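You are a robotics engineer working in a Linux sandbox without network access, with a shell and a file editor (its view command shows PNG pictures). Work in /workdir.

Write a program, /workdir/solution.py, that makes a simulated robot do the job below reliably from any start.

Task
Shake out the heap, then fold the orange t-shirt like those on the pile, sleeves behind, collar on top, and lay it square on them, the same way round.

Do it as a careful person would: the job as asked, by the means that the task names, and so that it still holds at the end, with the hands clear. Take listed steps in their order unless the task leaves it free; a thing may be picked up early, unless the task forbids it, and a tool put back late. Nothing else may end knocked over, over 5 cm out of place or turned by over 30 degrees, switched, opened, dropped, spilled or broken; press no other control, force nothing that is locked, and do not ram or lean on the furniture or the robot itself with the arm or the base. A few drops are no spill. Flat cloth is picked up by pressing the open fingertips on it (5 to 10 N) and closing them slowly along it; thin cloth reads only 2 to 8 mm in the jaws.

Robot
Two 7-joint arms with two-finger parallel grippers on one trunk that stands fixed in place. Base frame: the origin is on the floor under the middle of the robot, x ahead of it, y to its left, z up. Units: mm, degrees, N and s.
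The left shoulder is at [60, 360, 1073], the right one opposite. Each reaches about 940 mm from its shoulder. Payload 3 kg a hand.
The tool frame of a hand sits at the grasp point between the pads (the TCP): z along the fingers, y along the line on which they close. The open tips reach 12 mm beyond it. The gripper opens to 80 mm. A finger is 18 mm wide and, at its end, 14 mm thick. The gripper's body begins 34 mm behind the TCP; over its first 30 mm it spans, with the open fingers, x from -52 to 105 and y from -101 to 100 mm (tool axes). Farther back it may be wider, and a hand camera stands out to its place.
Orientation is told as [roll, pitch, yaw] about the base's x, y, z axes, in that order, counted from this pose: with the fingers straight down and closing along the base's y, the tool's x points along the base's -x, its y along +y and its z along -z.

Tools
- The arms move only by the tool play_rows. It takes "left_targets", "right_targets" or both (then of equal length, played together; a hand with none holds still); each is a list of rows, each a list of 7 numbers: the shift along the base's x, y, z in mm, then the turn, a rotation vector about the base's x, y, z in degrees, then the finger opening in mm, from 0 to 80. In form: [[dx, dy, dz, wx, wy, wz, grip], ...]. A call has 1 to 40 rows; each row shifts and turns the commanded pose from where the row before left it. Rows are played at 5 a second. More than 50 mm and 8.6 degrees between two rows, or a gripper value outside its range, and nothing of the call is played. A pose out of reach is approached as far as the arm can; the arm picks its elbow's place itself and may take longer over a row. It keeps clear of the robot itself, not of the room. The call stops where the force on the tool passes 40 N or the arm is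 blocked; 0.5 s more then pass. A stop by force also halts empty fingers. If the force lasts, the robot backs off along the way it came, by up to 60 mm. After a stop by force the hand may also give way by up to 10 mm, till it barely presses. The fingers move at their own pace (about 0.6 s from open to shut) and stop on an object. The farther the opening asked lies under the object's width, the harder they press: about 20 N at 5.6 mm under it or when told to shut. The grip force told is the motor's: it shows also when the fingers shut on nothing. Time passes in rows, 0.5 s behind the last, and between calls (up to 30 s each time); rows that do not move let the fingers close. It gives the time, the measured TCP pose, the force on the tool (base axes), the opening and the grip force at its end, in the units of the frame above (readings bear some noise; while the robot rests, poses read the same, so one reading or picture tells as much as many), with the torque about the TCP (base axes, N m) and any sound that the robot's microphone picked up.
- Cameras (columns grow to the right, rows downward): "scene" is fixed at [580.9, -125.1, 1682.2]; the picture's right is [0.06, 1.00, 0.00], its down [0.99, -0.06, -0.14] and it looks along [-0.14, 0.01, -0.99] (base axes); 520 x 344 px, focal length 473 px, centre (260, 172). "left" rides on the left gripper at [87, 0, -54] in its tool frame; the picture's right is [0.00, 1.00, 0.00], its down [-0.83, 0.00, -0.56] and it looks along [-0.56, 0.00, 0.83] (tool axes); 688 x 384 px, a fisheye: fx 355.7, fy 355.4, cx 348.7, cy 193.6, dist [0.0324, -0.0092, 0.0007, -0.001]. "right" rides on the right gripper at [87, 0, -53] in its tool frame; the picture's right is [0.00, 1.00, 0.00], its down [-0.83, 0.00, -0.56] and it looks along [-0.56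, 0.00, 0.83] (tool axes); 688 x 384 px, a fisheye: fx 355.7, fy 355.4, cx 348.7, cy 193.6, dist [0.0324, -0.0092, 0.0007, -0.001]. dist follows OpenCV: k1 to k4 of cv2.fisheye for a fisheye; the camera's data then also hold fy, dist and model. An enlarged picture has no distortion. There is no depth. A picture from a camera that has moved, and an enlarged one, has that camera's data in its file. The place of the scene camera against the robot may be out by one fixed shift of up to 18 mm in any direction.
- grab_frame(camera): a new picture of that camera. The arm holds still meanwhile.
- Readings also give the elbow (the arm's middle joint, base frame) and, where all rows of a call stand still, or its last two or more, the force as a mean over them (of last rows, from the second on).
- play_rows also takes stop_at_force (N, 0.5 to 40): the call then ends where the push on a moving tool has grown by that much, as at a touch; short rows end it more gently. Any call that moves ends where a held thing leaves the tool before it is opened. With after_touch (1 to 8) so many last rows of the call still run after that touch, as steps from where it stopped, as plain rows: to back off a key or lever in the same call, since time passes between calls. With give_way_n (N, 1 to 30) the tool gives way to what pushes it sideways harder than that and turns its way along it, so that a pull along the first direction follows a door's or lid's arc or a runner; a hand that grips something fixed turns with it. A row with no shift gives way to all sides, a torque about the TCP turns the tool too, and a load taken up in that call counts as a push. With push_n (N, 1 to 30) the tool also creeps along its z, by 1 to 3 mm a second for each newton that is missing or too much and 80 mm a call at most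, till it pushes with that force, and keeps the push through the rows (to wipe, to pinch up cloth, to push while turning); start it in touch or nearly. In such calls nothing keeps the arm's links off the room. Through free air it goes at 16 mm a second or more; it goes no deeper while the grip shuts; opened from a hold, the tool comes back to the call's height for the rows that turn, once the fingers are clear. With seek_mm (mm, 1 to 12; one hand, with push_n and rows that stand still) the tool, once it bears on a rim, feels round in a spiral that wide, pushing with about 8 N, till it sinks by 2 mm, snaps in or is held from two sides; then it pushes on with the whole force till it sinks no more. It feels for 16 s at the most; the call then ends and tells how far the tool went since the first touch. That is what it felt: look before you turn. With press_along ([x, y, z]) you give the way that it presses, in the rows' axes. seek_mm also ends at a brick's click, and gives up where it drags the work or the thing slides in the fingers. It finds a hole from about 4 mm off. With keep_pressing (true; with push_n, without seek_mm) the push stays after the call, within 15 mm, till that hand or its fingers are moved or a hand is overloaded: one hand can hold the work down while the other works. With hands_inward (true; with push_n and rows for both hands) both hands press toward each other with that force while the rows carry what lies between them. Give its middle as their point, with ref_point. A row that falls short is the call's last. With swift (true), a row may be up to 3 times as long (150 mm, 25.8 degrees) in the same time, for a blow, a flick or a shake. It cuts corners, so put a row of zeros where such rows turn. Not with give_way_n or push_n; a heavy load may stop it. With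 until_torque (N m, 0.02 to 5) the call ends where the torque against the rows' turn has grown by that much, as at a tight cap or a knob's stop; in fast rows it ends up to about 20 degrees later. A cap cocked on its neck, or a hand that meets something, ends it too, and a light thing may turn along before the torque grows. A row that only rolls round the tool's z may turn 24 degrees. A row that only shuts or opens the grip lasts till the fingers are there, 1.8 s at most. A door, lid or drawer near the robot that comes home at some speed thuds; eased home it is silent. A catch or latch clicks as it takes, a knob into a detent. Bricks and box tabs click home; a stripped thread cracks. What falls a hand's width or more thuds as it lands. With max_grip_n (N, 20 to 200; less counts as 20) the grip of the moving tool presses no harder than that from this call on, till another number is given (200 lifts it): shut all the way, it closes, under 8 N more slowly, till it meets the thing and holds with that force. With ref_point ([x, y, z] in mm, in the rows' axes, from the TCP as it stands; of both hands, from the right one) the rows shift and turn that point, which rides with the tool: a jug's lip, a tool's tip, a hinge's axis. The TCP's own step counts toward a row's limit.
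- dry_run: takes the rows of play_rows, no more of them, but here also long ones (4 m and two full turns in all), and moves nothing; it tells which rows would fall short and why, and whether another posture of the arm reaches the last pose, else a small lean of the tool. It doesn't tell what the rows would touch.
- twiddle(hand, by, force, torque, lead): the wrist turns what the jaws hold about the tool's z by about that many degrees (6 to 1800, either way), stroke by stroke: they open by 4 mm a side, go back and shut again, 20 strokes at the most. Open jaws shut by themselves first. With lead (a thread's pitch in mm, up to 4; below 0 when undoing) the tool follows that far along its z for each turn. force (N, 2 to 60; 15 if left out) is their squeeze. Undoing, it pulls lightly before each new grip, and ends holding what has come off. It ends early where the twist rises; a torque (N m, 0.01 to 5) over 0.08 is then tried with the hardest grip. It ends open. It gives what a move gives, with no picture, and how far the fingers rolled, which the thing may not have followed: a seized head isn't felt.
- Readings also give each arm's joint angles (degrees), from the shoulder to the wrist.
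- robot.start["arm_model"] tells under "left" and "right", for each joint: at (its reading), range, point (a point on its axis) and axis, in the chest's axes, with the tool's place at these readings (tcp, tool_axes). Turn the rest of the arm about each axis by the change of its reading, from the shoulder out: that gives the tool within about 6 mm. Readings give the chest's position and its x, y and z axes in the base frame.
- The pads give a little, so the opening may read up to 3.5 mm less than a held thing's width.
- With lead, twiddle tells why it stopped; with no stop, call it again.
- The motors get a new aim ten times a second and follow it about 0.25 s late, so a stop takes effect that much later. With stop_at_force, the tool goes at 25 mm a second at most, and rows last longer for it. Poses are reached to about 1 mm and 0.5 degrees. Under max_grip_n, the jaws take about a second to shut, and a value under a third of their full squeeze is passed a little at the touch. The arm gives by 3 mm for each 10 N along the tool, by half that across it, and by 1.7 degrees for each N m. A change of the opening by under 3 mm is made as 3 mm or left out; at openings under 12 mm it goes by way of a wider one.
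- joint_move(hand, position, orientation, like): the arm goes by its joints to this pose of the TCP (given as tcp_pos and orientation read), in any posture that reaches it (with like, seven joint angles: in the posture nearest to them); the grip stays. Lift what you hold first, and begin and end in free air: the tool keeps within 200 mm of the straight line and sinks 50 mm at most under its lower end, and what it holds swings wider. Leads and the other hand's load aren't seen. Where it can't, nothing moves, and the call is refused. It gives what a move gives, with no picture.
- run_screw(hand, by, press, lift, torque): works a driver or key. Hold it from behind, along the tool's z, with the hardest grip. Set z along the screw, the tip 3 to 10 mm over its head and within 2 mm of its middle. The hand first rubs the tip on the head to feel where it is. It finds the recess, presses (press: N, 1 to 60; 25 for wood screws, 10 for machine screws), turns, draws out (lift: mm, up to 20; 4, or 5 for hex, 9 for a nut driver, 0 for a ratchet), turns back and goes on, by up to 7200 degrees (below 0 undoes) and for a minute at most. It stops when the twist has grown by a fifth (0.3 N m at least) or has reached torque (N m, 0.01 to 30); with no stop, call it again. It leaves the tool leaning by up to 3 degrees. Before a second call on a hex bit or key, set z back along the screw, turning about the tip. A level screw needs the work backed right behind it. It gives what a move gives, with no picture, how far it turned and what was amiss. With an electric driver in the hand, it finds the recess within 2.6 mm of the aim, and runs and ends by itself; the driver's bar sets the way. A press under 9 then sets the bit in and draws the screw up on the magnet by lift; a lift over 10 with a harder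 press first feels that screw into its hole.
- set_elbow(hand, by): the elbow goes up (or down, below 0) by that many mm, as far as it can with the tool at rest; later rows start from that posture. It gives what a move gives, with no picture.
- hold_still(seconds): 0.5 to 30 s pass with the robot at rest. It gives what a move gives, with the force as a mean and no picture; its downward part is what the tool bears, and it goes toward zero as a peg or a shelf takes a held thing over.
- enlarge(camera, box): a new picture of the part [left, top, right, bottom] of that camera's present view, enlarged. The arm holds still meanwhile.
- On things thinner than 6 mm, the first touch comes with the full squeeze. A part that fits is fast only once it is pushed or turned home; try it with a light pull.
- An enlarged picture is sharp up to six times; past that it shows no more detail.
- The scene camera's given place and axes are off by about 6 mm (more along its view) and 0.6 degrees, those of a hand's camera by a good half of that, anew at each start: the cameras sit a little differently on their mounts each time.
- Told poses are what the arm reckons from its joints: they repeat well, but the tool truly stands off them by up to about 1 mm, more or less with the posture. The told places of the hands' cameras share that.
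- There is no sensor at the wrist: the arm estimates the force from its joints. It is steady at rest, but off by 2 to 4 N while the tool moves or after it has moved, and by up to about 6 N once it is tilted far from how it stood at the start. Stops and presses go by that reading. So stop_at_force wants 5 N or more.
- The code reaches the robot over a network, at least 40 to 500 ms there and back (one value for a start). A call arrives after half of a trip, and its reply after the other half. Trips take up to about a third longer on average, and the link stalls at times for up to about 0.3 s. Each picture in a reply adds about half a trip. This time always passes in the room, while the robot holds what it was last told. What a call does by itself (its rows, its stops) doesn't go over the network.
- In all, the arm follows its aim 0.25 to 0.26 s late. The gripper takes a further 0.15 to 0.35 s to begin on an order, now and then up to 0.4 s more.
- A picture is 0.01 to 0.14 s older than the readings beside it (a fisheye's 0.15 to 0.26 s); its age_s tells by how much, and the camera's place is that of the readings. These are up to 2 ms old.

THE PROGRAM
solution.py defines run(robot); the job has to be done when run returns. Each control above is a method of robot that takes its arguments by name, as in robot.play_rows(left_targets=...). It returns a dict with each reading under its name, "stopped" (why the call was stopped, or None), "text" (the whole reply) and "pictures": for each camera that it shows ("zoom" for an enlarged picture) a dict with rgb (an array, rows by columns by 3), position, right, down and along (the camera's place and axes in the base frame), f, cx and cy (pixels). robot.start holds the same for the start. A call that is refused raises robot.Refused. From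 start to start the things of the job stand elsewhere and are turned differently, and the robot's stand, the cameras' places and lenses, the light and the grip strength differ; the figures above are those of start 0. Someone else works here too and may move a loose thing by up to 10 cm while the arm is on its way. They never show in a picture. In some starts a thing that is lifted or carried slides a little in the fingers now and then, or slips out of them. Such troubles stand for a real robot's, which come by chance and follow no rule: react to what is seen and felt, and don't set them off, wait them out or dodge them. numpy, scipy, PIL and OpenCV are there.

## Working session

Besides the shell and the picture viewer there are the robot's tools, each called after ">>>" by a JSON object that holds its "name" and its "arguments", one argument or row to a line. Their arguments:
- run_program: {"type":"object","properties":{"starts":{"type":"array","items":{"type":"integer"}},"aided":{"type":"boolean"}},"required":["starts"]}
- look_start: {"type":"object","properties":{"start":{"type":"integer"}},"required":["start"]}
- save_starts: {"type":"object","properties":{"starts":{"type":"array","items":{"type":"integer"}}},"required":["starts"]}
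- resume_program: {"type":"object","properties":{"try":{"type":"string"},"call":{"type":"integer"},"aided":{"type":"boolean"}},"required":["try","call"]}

Start 0 reads:
clock: 0.0
left_tcp_pos: [626.8, 122.5, 1006.1]
left_orientation: [0.0, 0.0, 0.0]
left_wrist_force: [0.0, 0.0, 0.0]
left_moment: [0.0, 0.0, 0.0]
left_finger_gap: 79.9
left_grip_force: 0.0
left_joint angles: [18.3, 15.0, 4.8, 108.7, -1.5, 56.4, 23.7]
left_elbow: [211.1, 303.1, 1357.1]
right_tcp_pos: [503.6, -436.8, 1016.3]
right_orientation: [-0.1, 0.1, 0.3]
right_wrist_force: [0.0, 0.0, 0.0]
right_moment: [0.0, 0.0, 0.0]
right_finger_gap: 79.9
right_grip_force: 0.1
right_joint angles: [-10.7, -12.7, 0.9, 141.4, 0.2, 51.3, -10.2]
right_elbow: [71.0, -360.9, 1398.9]
chest position: [0.1, 0.3, 1072.9]
chest axes: [[1.0, 0.0, 0.0], [0.0, 1.0, 0.0], [0.0, 0.0, 1.0]]
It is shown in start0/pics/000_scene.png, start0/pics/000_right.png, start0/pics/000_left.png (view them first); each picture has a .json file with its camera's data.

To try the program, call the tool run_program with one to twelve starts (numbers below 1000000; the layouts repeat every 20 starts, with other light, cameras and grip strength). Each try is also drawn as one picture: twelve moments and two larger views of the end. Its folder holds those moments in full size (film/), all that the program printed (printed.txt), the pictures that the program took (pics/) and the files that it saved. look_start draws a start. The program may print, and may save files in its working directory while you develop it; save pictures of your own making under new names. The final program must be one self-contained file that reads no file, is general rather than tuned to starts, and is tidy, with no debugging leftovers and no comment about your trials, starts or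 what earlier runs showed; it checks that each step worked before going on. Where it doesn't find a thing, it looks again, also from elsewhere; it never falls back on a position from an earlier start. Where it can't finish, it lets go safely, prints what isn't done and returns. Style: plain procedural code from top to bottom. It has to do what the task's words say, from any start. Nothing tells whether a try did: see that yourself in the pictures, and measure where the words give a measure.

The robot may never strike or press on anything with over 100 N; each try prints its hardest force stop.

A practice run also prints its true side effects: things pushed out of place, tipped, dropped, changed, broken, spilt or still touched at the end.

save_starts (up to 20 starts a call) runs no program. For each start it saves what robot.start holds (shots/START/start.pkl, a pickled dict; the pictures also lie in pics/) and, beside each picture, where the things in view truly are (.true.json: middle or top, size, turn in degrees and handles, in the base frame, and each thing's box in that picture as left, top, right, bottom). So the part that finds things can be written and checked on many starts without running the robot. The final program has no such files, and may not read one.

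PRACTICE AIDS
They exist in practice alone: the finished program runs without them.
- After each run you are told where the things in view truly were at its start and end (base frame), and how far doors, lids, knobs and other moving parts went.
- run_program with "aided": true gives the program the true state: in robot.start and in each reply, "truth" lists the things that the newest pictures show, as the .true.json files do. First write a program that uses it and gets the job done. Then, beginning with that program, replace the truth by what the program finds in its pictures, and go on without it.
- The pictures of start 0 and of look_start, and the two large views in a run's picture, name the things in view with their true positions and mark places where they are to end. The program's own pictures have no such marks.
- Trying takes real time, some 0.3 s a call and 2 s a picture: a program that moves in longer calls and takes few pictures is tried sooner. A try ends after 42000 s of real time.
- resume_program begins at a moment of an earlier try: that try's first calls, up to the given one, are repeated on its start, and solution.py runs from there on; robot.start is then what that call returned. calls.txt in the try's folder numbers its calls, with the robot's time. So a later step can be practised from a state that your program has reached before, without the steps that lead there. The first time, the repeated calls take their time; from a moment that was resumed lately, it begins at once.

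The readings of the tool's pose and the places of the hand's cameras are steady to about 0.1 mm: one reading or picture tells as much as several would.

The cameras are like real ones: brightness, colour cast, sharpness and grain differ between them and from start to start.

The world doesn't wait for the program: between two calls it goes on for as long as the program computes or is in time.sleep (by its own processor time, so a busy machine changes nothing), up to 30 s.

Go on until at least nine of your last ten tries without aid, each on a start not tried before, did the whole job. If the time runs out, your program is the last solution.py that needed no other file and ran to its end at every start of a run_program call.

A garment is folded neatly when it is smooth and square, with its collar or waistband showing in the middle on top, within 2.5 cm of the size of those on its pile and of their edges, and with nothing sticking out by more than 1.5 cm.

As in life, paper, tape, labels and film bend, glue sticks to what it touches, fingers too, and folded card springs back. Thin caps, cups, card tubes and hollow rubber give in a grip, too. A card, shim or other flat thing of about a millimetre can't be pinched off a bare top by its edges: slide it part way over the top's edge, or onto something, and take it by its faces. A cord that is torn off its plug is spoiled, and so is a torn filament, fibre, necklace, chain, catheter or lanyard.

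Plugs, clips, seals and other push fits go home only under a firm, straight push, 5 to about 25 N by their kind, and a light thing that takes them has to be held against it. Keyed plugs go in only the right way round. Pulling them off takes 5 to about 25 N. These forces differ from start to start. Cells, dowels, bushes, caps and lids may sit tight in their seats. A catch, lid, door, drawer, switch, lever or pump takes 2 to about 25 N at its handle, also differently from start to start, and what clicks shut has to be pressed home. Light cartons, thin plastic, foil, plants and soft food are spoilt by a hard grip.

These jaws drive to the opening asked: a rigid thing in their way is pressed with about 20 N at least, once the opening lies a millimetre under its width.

```bash
cd /workdir; ls -laR . | head -50; cat start0/pics/*.json; nproc; free -g; python3 -V
```

```text
.:
total 16
drwxr-xr-x  4 agent agent 4096 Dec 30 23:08 .
drwxr-xr-x 22 root  root  4096 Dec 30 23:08 ..
drwxr-xr-x  2 agent agent 4096 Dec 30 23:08 pics
drwxr-xr-x  3 agent agent 4096 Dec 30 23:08 start0

./pics:
total 8
drwxr-xr-x 2 agent agent 4096 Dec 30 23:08 .
drwxr-xr-x 4 agent agent 4096 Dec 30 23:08 ..

./start0:
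total 12
drwxr-xr-x 3 agent agent 4096 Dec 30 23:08 .
drwxr-xr-x 4 agent agent 4096 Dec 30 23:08 ..
drwxr-xr-x 2 agent agent 4096 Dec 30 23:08 pics

./start0/pics:
total 960
drwxr-xr-x 2 agent agent   4096 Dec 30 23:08 .
drwxr-xr-x 3 agent agent   4096 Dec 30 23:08 ..
-rw-r--r-- 1 agent agent    269 Jan  1  1970 000_left.json
-rw-r--r-- 1 agent agent 385317 Jan  1  1970 000_left.png
-rw-r--r-- 1 agent agent    269 Jan  1  1970 000_right.json
-rw-r--r-- 1 agent agent 347785 Jan  1  1970 000_right.png
-rw-r--r-- 1 agent agent    196 Jan  1  1970 000_scene.json
-rw-r--r-- 1 agent agent 223176 Jan  1  1970 000_scene.png
{"position": [540.3, 122.4, 1060.0], "right": [0.0001, 1.0, -0.002], "down": [0.8265, 0.0011, 0.5629], "along": [0.5629, -0.0017, -0.8265], "f": 355.7, "cx": 348.7, "cy": 193.6, "fy": 355.4, "dist": [0.0324, -0.0092, 0.0007, -0.001], "model": "fisheye", "age_s": 0.175}{"position": [417.3, -437.0, 1070.0], "right": [-0.0054, 1.0, -0.0034], "down": [0.827, 0.0063, 0.5621], "along": [0.5621, 0.0003, -0.827], "f": 355.7, "cx": 348.7, "cy": 193.6, "fy": 355.4, "dist": [0.0324, -0.0092, 0.0007, -0.001], "model": "fisheye", "age_s": 0.213}{"position": [580.9, -125.1, 1682.2], "right": [0.0563, 0.9984, 0.0], "down": [0.9886, -0.0558, -0.1399], "along": [-0.1397, 0.0079, -0.9902], "f": 472.6, "cx": 260.0, "cy": 172.0, "age_s": 0.095}2
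               total        used        free      shared  buff/cache   available
Mem:               3           0           3           0           0           3
Swap:              0           0           0
Python 3.13.15
```

View /workdir/start0/pics/000_scene.png

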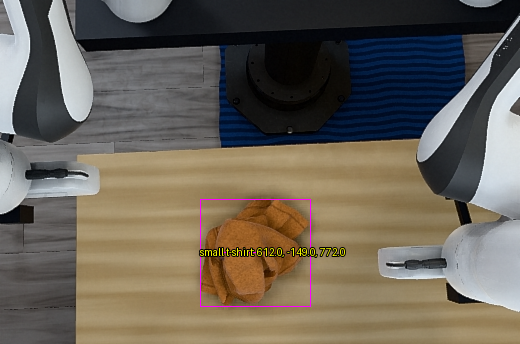

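View /workdir/start0/pics/000_left.png

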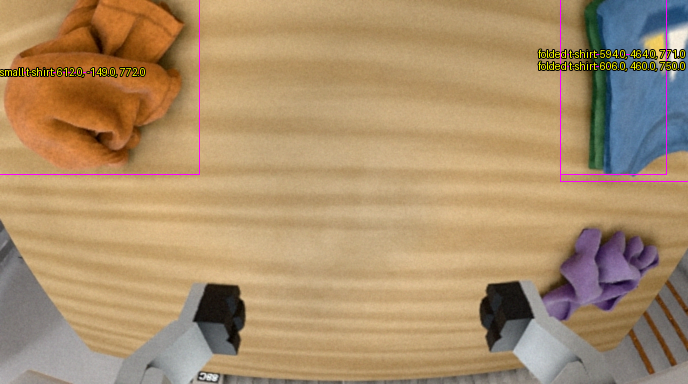

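View /workdir/start0/pics/000_right.png

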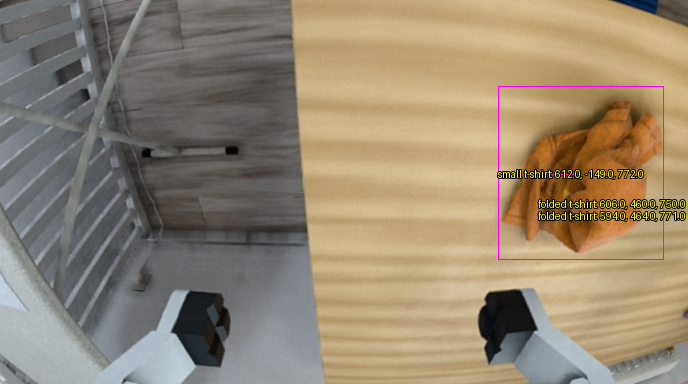

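>>> {"name": "save_starts", "arguments": {
  "starts": [0,1,2,3,4,5,6,7,8,9,10,11,12,13,14,15,16,17,18,19]
}}

```text
shots/0: start.pkl, pics/000_scene.true.json, pics/000_right.true.json, pics/000_left.true.json
shots/1: start.pkl, pics/000_scene.true.json, pics/000_right.true.json, pics/000_left.true.json
shots/2: start.pkl, pics/000_scene.true.json, pics/000_right.true.json, pics/000_left.true.json
shots/3: start.pkl, pics/000_scene.true.json, pics/000_right.true.json, pics/000_left.true.json
shots/4: start.pkl, pics/000_scene.true.json, pics/000_right.true.json, pics/000_left.true.json
shots/5: start.pkl, pics/000_scene.true.json, pics/000_right.true.json, pics/000_left.true.json
shots/6: start.pkl, pics/000_scene.true.json, pics/000_right.true.json, pics/000_left.true.json
shots/7: start.pkl, pics/000_scene.true.json, pics/000_right.true.json, pics/000_left.true.json
shots/8: start.pkl, pics/000_scene.true.json, pics/000_right.true.json, pics/000_left.true.json
shots/9: start.pkl, pics/000_scene.true.json, pics/000_right.true.json, pics/000_left.true.json
shots/10: start.pkl, pics/000_scene.true.json, pics/000_right.true.json, pics/000_left.true.json
shots/11: start.pkl, pics/000_scene.true.json, pics/000_right.true.json, pics/000_left.true.json
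shots/12: start.pkl, pics/000_scene.true.json, pics/000_right.true.json, pics/000_left.true.json
shots/13: start.pkl, pics/000_scene.true.json, pics/000_right.true.json, pics/000_left.true.json
shots/14: start.pkl, pics/000_scene.true.json, pics/000_right.true.json, pics/000_left.true.json
shots/15: start.pkl, pics/000_scene.true.json, pics/000_right.true.json, pics/000_left.true.json
shots/16: start.pkl, pics/000_scene.true.json, pics/000_right.true.json, pics/000_left.true.json
shots/17: start.pkl, pics/000_scene.true.json, pics/000_right.true.json, pics/000_left.true.json
shots/18: start.pkl, pics/000_scene.true.json, pics/000_right.true.json, pics/000_left.true.json
shots/19: start.pkl, pics/000_scene.true.json, pics/000_right.true.json, pics/000_left.true.json
```

>>> {"name": "look_start", "arguments": {
  "start": 1
}}

```text
clock: 0.0
left_tcp_pos: [617.8, 157.7, 1015.2]
left_orientation: [0.0, 0.0, 0.0]
left_wrist_force: [0.0, 0.0, 0.0]
left_moment: [0.0, 0.0, 0.0]
left_finger_gap: 80.0
left_grip_force: 0.1
left_joint angles: [16.5, 10.9, 3.6, 113.0, -0.8, 56.1, 20.6]
left_elbow: [192.9, 315.0, 1367.9]
right_tcp_pos: [487.1, -376.4, 1113.5]
right_orientation: [0.0, 0.0, 0.0]
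right_wrist_force: [0.0, 0.0, 0.0]
right_moment: [0.0, 0.0, 0.0]
right_finger_gap: 80.0
right_grip_force: 0.1
right_joint angles: [-2.3, -22.7, 0.0, 136.0, 0.0, 66.8, -2.2]
right_elbow: [14.2, -358.1, 1395.9]
chest position: [-0.0, -0.0, 1072.9]
chest axes: [[1.0, 0.0, 0.0], [0.0, 1.0, 0.0], [0.0, 0.0, 1.0]]
pictures: runs/002_start1/pics/000_scene.png, runs/002_start1/pics/000_right.png, runs/002_start1/pics/000_left.png
```

```bash
cd /workdir; cat shots/0/pics/*.true.json; echo; python3 -c "
import pickle,numpy as np
s=pickle.load(open('shots/0/start.pkl','rb'))
for k,v in s.items():
    if k=='pictures':
        for c,p in v.items(): print(c,{a:(b.shape if a=='rgb' else b) for a,b in p.items()})
    else: print(k,':',v)
"
python3 -c "
from PIL import Image
for cam,w,h in (('scene',520,344),('left',520,290),('right',520,290)):
    M=Image.new('RGB',(w*4,h*5))
    for i in range(20):
        M.paste(Image.open(f'shots/{i}/pics/000_{cam}.png').resize((w,h)),((i%4)*w,(i//4)*h))
    M.save(f'pics/all_{cam}.png')
"; pip list 2>/dev/null; which gcc g++ cc clang
```

```text
{"time_s": 0.0, "things": [{"name": "small t-shirt", "centre": [612.0, -149.0, 772.0], "corners": [[713.0, -200.0, 744.0], [564.0, -32.0, 748.0], [514.0, -105.0, 742.0], [683.0, -249.0, 744.0]], "top_z": 851.0, "own_corners": [[691.0, -145.0, 741.0], [619.0, -154.0, 741.0], [563.0, -51.0, 741.0], [667.0, -226.0, 741.0]], "lies_open": 0.2, "neck": [528.0, -127.0, 745.0], "box": [-3, -34, 199, 174]}, {"name": "folded t-shirt", "centre": [594.0, 464.0, 771.0], "size": [189.0, 229.0, 21.0], "yaw": -66.0, "tilt": 0, "foot_top_z": [761.0, 782.0], "box": [560, -77, 742, 181]}, {"name": "folded t-shirt", "centre": [606.0, 460.0, 750.0], "size": [189.0, 229.0, 21.0], "yaw": -69.0, "tilt": 0, "foot_top_z": [738.0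, 762.0], "box": [560, -36, 666, 174]}]}{"time_s": 0.0, "things": [{"name": "small t-shirt", "centre": [612.0, -149.0, 772.0], "corners": [[713.0, -200.0, 744.0], [564.0, -32.0, 748.0], [514.0, -105.0, 742.0], [683.0, -249.0, 744.0]], "top_z": 851.0, "own_corners": [[691.0, -145.0, 741.0], [619.0, -154.0, 741.0], [563.0, -51.0, 741.0], [667.0, -226.0, 741.0]], "lies_open": 0.2, "neck": [528.0, -127.0, 745.0], "box": [498, 86, 663, 259]}, {"name": "folded t-shirt", "centre": [594.0, 464.0, 771.0], "size": [189.0, 229.0, 21.0], "yaw": -66.0, "tilt": 0, "foot_top_z": [761.0, 782.0], "box": [754, 207, 762, 228]}, {"name": "folded t-shirt", "centre": [606.0, 460.0, 750.0], "size": [189.0, 229.0, 21.0], "yaw": -69.0, "tilt": 0, "foot_top_z": [738.0, 762.0], "box": [746, 181, 762, 225]}]}{"time_s": 0.0, "things": [{"name": "small t-shirt", "centre": [612.0, -149.0, 772.0], "corners": [[713.0, -200.0, 744.0], [564.0, -32.0, 748.0], [514.0, -105.0, 742.0], [683.0, -249.0, 744.0]], "top_z": 851.0, "own_corners": [[691.0, -145.0, 741.0], [619.0, -154.0, 741.0], [563.0, -51.0, 741.0], [667.0, -226.0, 741.0]], "lies_open": 0.2, "neck": [528.0, -127.0, 745.0], "box": [200, 199, 310, 306]}, {"name": "folded t-shirt", "centre": [594.0, 464.0, 771.0], "size": [189.0, 229.0, 21.0], "yaw": -66.0, "tilt": 0, "foot_top_z": [761.0, 782.0]}, {"name": "folded t-shirt", "centre": [606.0, 460.0, 750.0], "size": [189.0, 229.0, 21.0], "yaw": -69.0, "tilt": 0, "foot_top_z": [738.0, 762.0]}]}
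stopped : None
text : clock: 0.0
left_tcp_pos: [626.8, 122.5, 1006.1]
left_orientation: [0.0, 0.0, 0.0]
left_wrist_force: [0.0, 0.0, 0.0]
left_moment: [0.0, 0.0, 0.0]
left_finger_gap: 79.9
left_grip_force: 0.0
left_joint angles: [18.3, 15.0, 4.8, 108.7, -1.5, 56.4, 23.7]
left_elbow: [211.1, 303.1, 1357.1]
right_tcp_pos: [503.6, -436.8, 1016.3]
right_orientation: [-0.1, 0.1, 0.3]
right_wrist_force: [0.0, 0.0, 0.0]
right_moment: [0.0, 0.0, 0.0]
right_finger_gap: 79.9
right_grip_force: 0.1
right_joint angles: [-10.7, -12.7, 0.9, 141.4, 0.2, 51.3, -10.2]
right_elbow: [71.0, -360.9, 1398.9]
chest position: [0.1, 0.3, 1072.9]
chest axes: [[1.0, 0.0, 0.0], [0.0, 1.0, 0.0], [0.0, 0.0, 1.0]]
clock : 0.0
left_tcp_pos : [626.8, 122.5, 1006.1]
left_orientation : [0.0, 0.0, 0.0]
left_wrist_force : [0.0, 0.0, 0.0]
left_moment : [0.0, 0.0, 0.0]
left_finger_gap : 79.9
left_grip_force : 0.0
left_joint angles : [18.3, 15.0, 4.8, 108.7, -1.5, 56.4, 23.7]
left_elbow : [211.1, 303.1, 1357.1]
right_tcp_pos : [503.6, -436.8, 1016.3]
right_orientation : [-0.1, 0.1, 0.3]
right_wrist_force : [0.0, 0.0, 0.0]
right_moment : [0.0, 0.0, 0.0]
right_finger_gap : 79.9
right_grip_force : 0.1
right_joint angles : [-10.7, -12.7, 0.9, 141.4, 0.2, 51.3, -10.2]
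right_elbow : [71.0, -360.9, 1398.9]
chest position : [0.1, 0.3, 1072.9]
chest axes : [[1.0, 0.0, 0.0], [0.0, 1.0, 0.0], [0.0, 0.0, 1.0]]
scene {'position': array([ 580.9, -125.1, 1682.2]), 'right': array([0.0563, 0.9984, 0.    ]), 'down': array([ 0.9886, -0.0558, -0.1399]), 'along': array([-0.1397,  0.0079, -0.9902]), 'f': 472.6, 'cx': 260.0, 'cy': 172.0, 'age_s': 0.095, 'rgb': (344, 520, 3)}
right {'position': array([ 417.3, -437. , 1070. ]), 'right': array([-0.0054,  1.    , -0.0034]), 'down': array([0.827 , 0.0063, 0.5621]), 'along': array([ 5.621e-01,  3.000e-04, -8.270e-01]), 'f': 355.7, 'cx': 348.7, 'cy': 193.6, 'fy': 355.4, 'dist': array([ 0.0324, -0.0092,  0.0007, -0.001 ]), 'model': 'fisheye', 'age_s': 0.213, 'rgb': (384, 688, 3)}
left {'position': array([ 540.3,  122.4, 1060. ]), 'right': array([ 1.e-04,  1.e+00, -2.e-03]), 'down': array([0.8265, 0.0011, 0.5629]), 'along': array([ 0.5629, -0.0017, -0.8265]), 'f': 355.7, 'cx': 348.7, 'cy': 193.6, 'fy': 355.4, 'dist': array([ 0.0324, -0.0092,  0.0007, -0.001 ]), 'model': 'fisheye', 'age_s': 0.175, 'rgb': (384, 688, 3)}
arm_model : {'left': {'at': [18.26, 14.98, 4.79, 108.7, -1.49, 56.39, 23.67], 'range': [[-164.0, 164.0], [-99.0, 99.0], [-164.0, 164.0], [6.0, 174.0], [-164.0, 164.0], [-33.0, 179.0], [-209.0, 119.0]], 'point': [[60.0, 360.0, 0.0], [60.0, 360.0, 0.0], [137.6, 334.4, 305.3], [210.8, 303.0, 284.0], [546.2, 158.0, 140.1], [546.2, 158.0, 140.1], [626.8, 122.6, 33.1]], 'axis': [[0.0, 0.0, -1.0], [0.3133, 0.9496, 0.0], [-0.2454, 0.081, -0.966], [0.3889, 0.921, -0.0216], [-0.7624, 0.3349, 0.5537], [0.4022, 0.9156, 0.0], [0.0001, -0.0001, 1.0]], 'slides': [False, False, False, False, False, False, False], 'tcp': [626.8, 122.6, -66.9], 'tool_axes': [[-1.0, 0.0008, 0.0001], [0.0008, 1.0, 0.0001], [-0.0001,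 0.0001, -1.0]]}, 'right': {'at': [-10.7, -12.67, 0.91, 141.4, 0.16, 51.32, -10.16], 'range': [[-164.0, 164.0], [-99.0, 99.0], [-164.0, 164.0], [6.0, 174.0], [-164.0, 164.0], [-33.0, 179.0], [-209.0, 119.0]], 'point': [[60.0, -360.0, 0.0], [60.0, -360.0, 0.0], [-8.1, -347.1, 308.3], [71.2, -360.8, 326.4], [417.1, -421.2, 150.5], [417.1, -421.2, 150.5], [503.7, -436.5, 43.4]], 'axis': [[0.0, 0.0, 1.0], [0.1857, 0.9826, 0.0], [-0.2156, 0.0407, 0.9756], [0.1704, 0.9854, -0.0035], [0.7683, -0.1351, -0.6257], [0.1721, 0.9851, -0.0014], [-0.0011, -0.0012, -1.0]], 'slides': [False, False, False, False, False, False, False], 'tcp': [503.6, -436.6, -56.6], 'tool_axes': [[-1.0, -0.0044, 0.0011], [-0.0044, 1.0, -0.0012], [-0.0011, -0.0012, -1.0]]}}which: no gcc in (/usr/local/sbin:/usr/local/bin:/usr/sbin:/usr/bin:/sbin:/bin)
which: no g++ in (/usr/local/sbin:/usr/local/bin:/usr/sbin:/usr/bin:/sbin:/bin)
which: no cc in (/usr/local/sbin:/usr/local/bin:/usr/sbin:/usr/bin:/sbin:/bin)
which: no clang in (/usr/local/sbin:/usr/local/bin:/usr/sbin:/usr/bin:/sbin:/bin)
```

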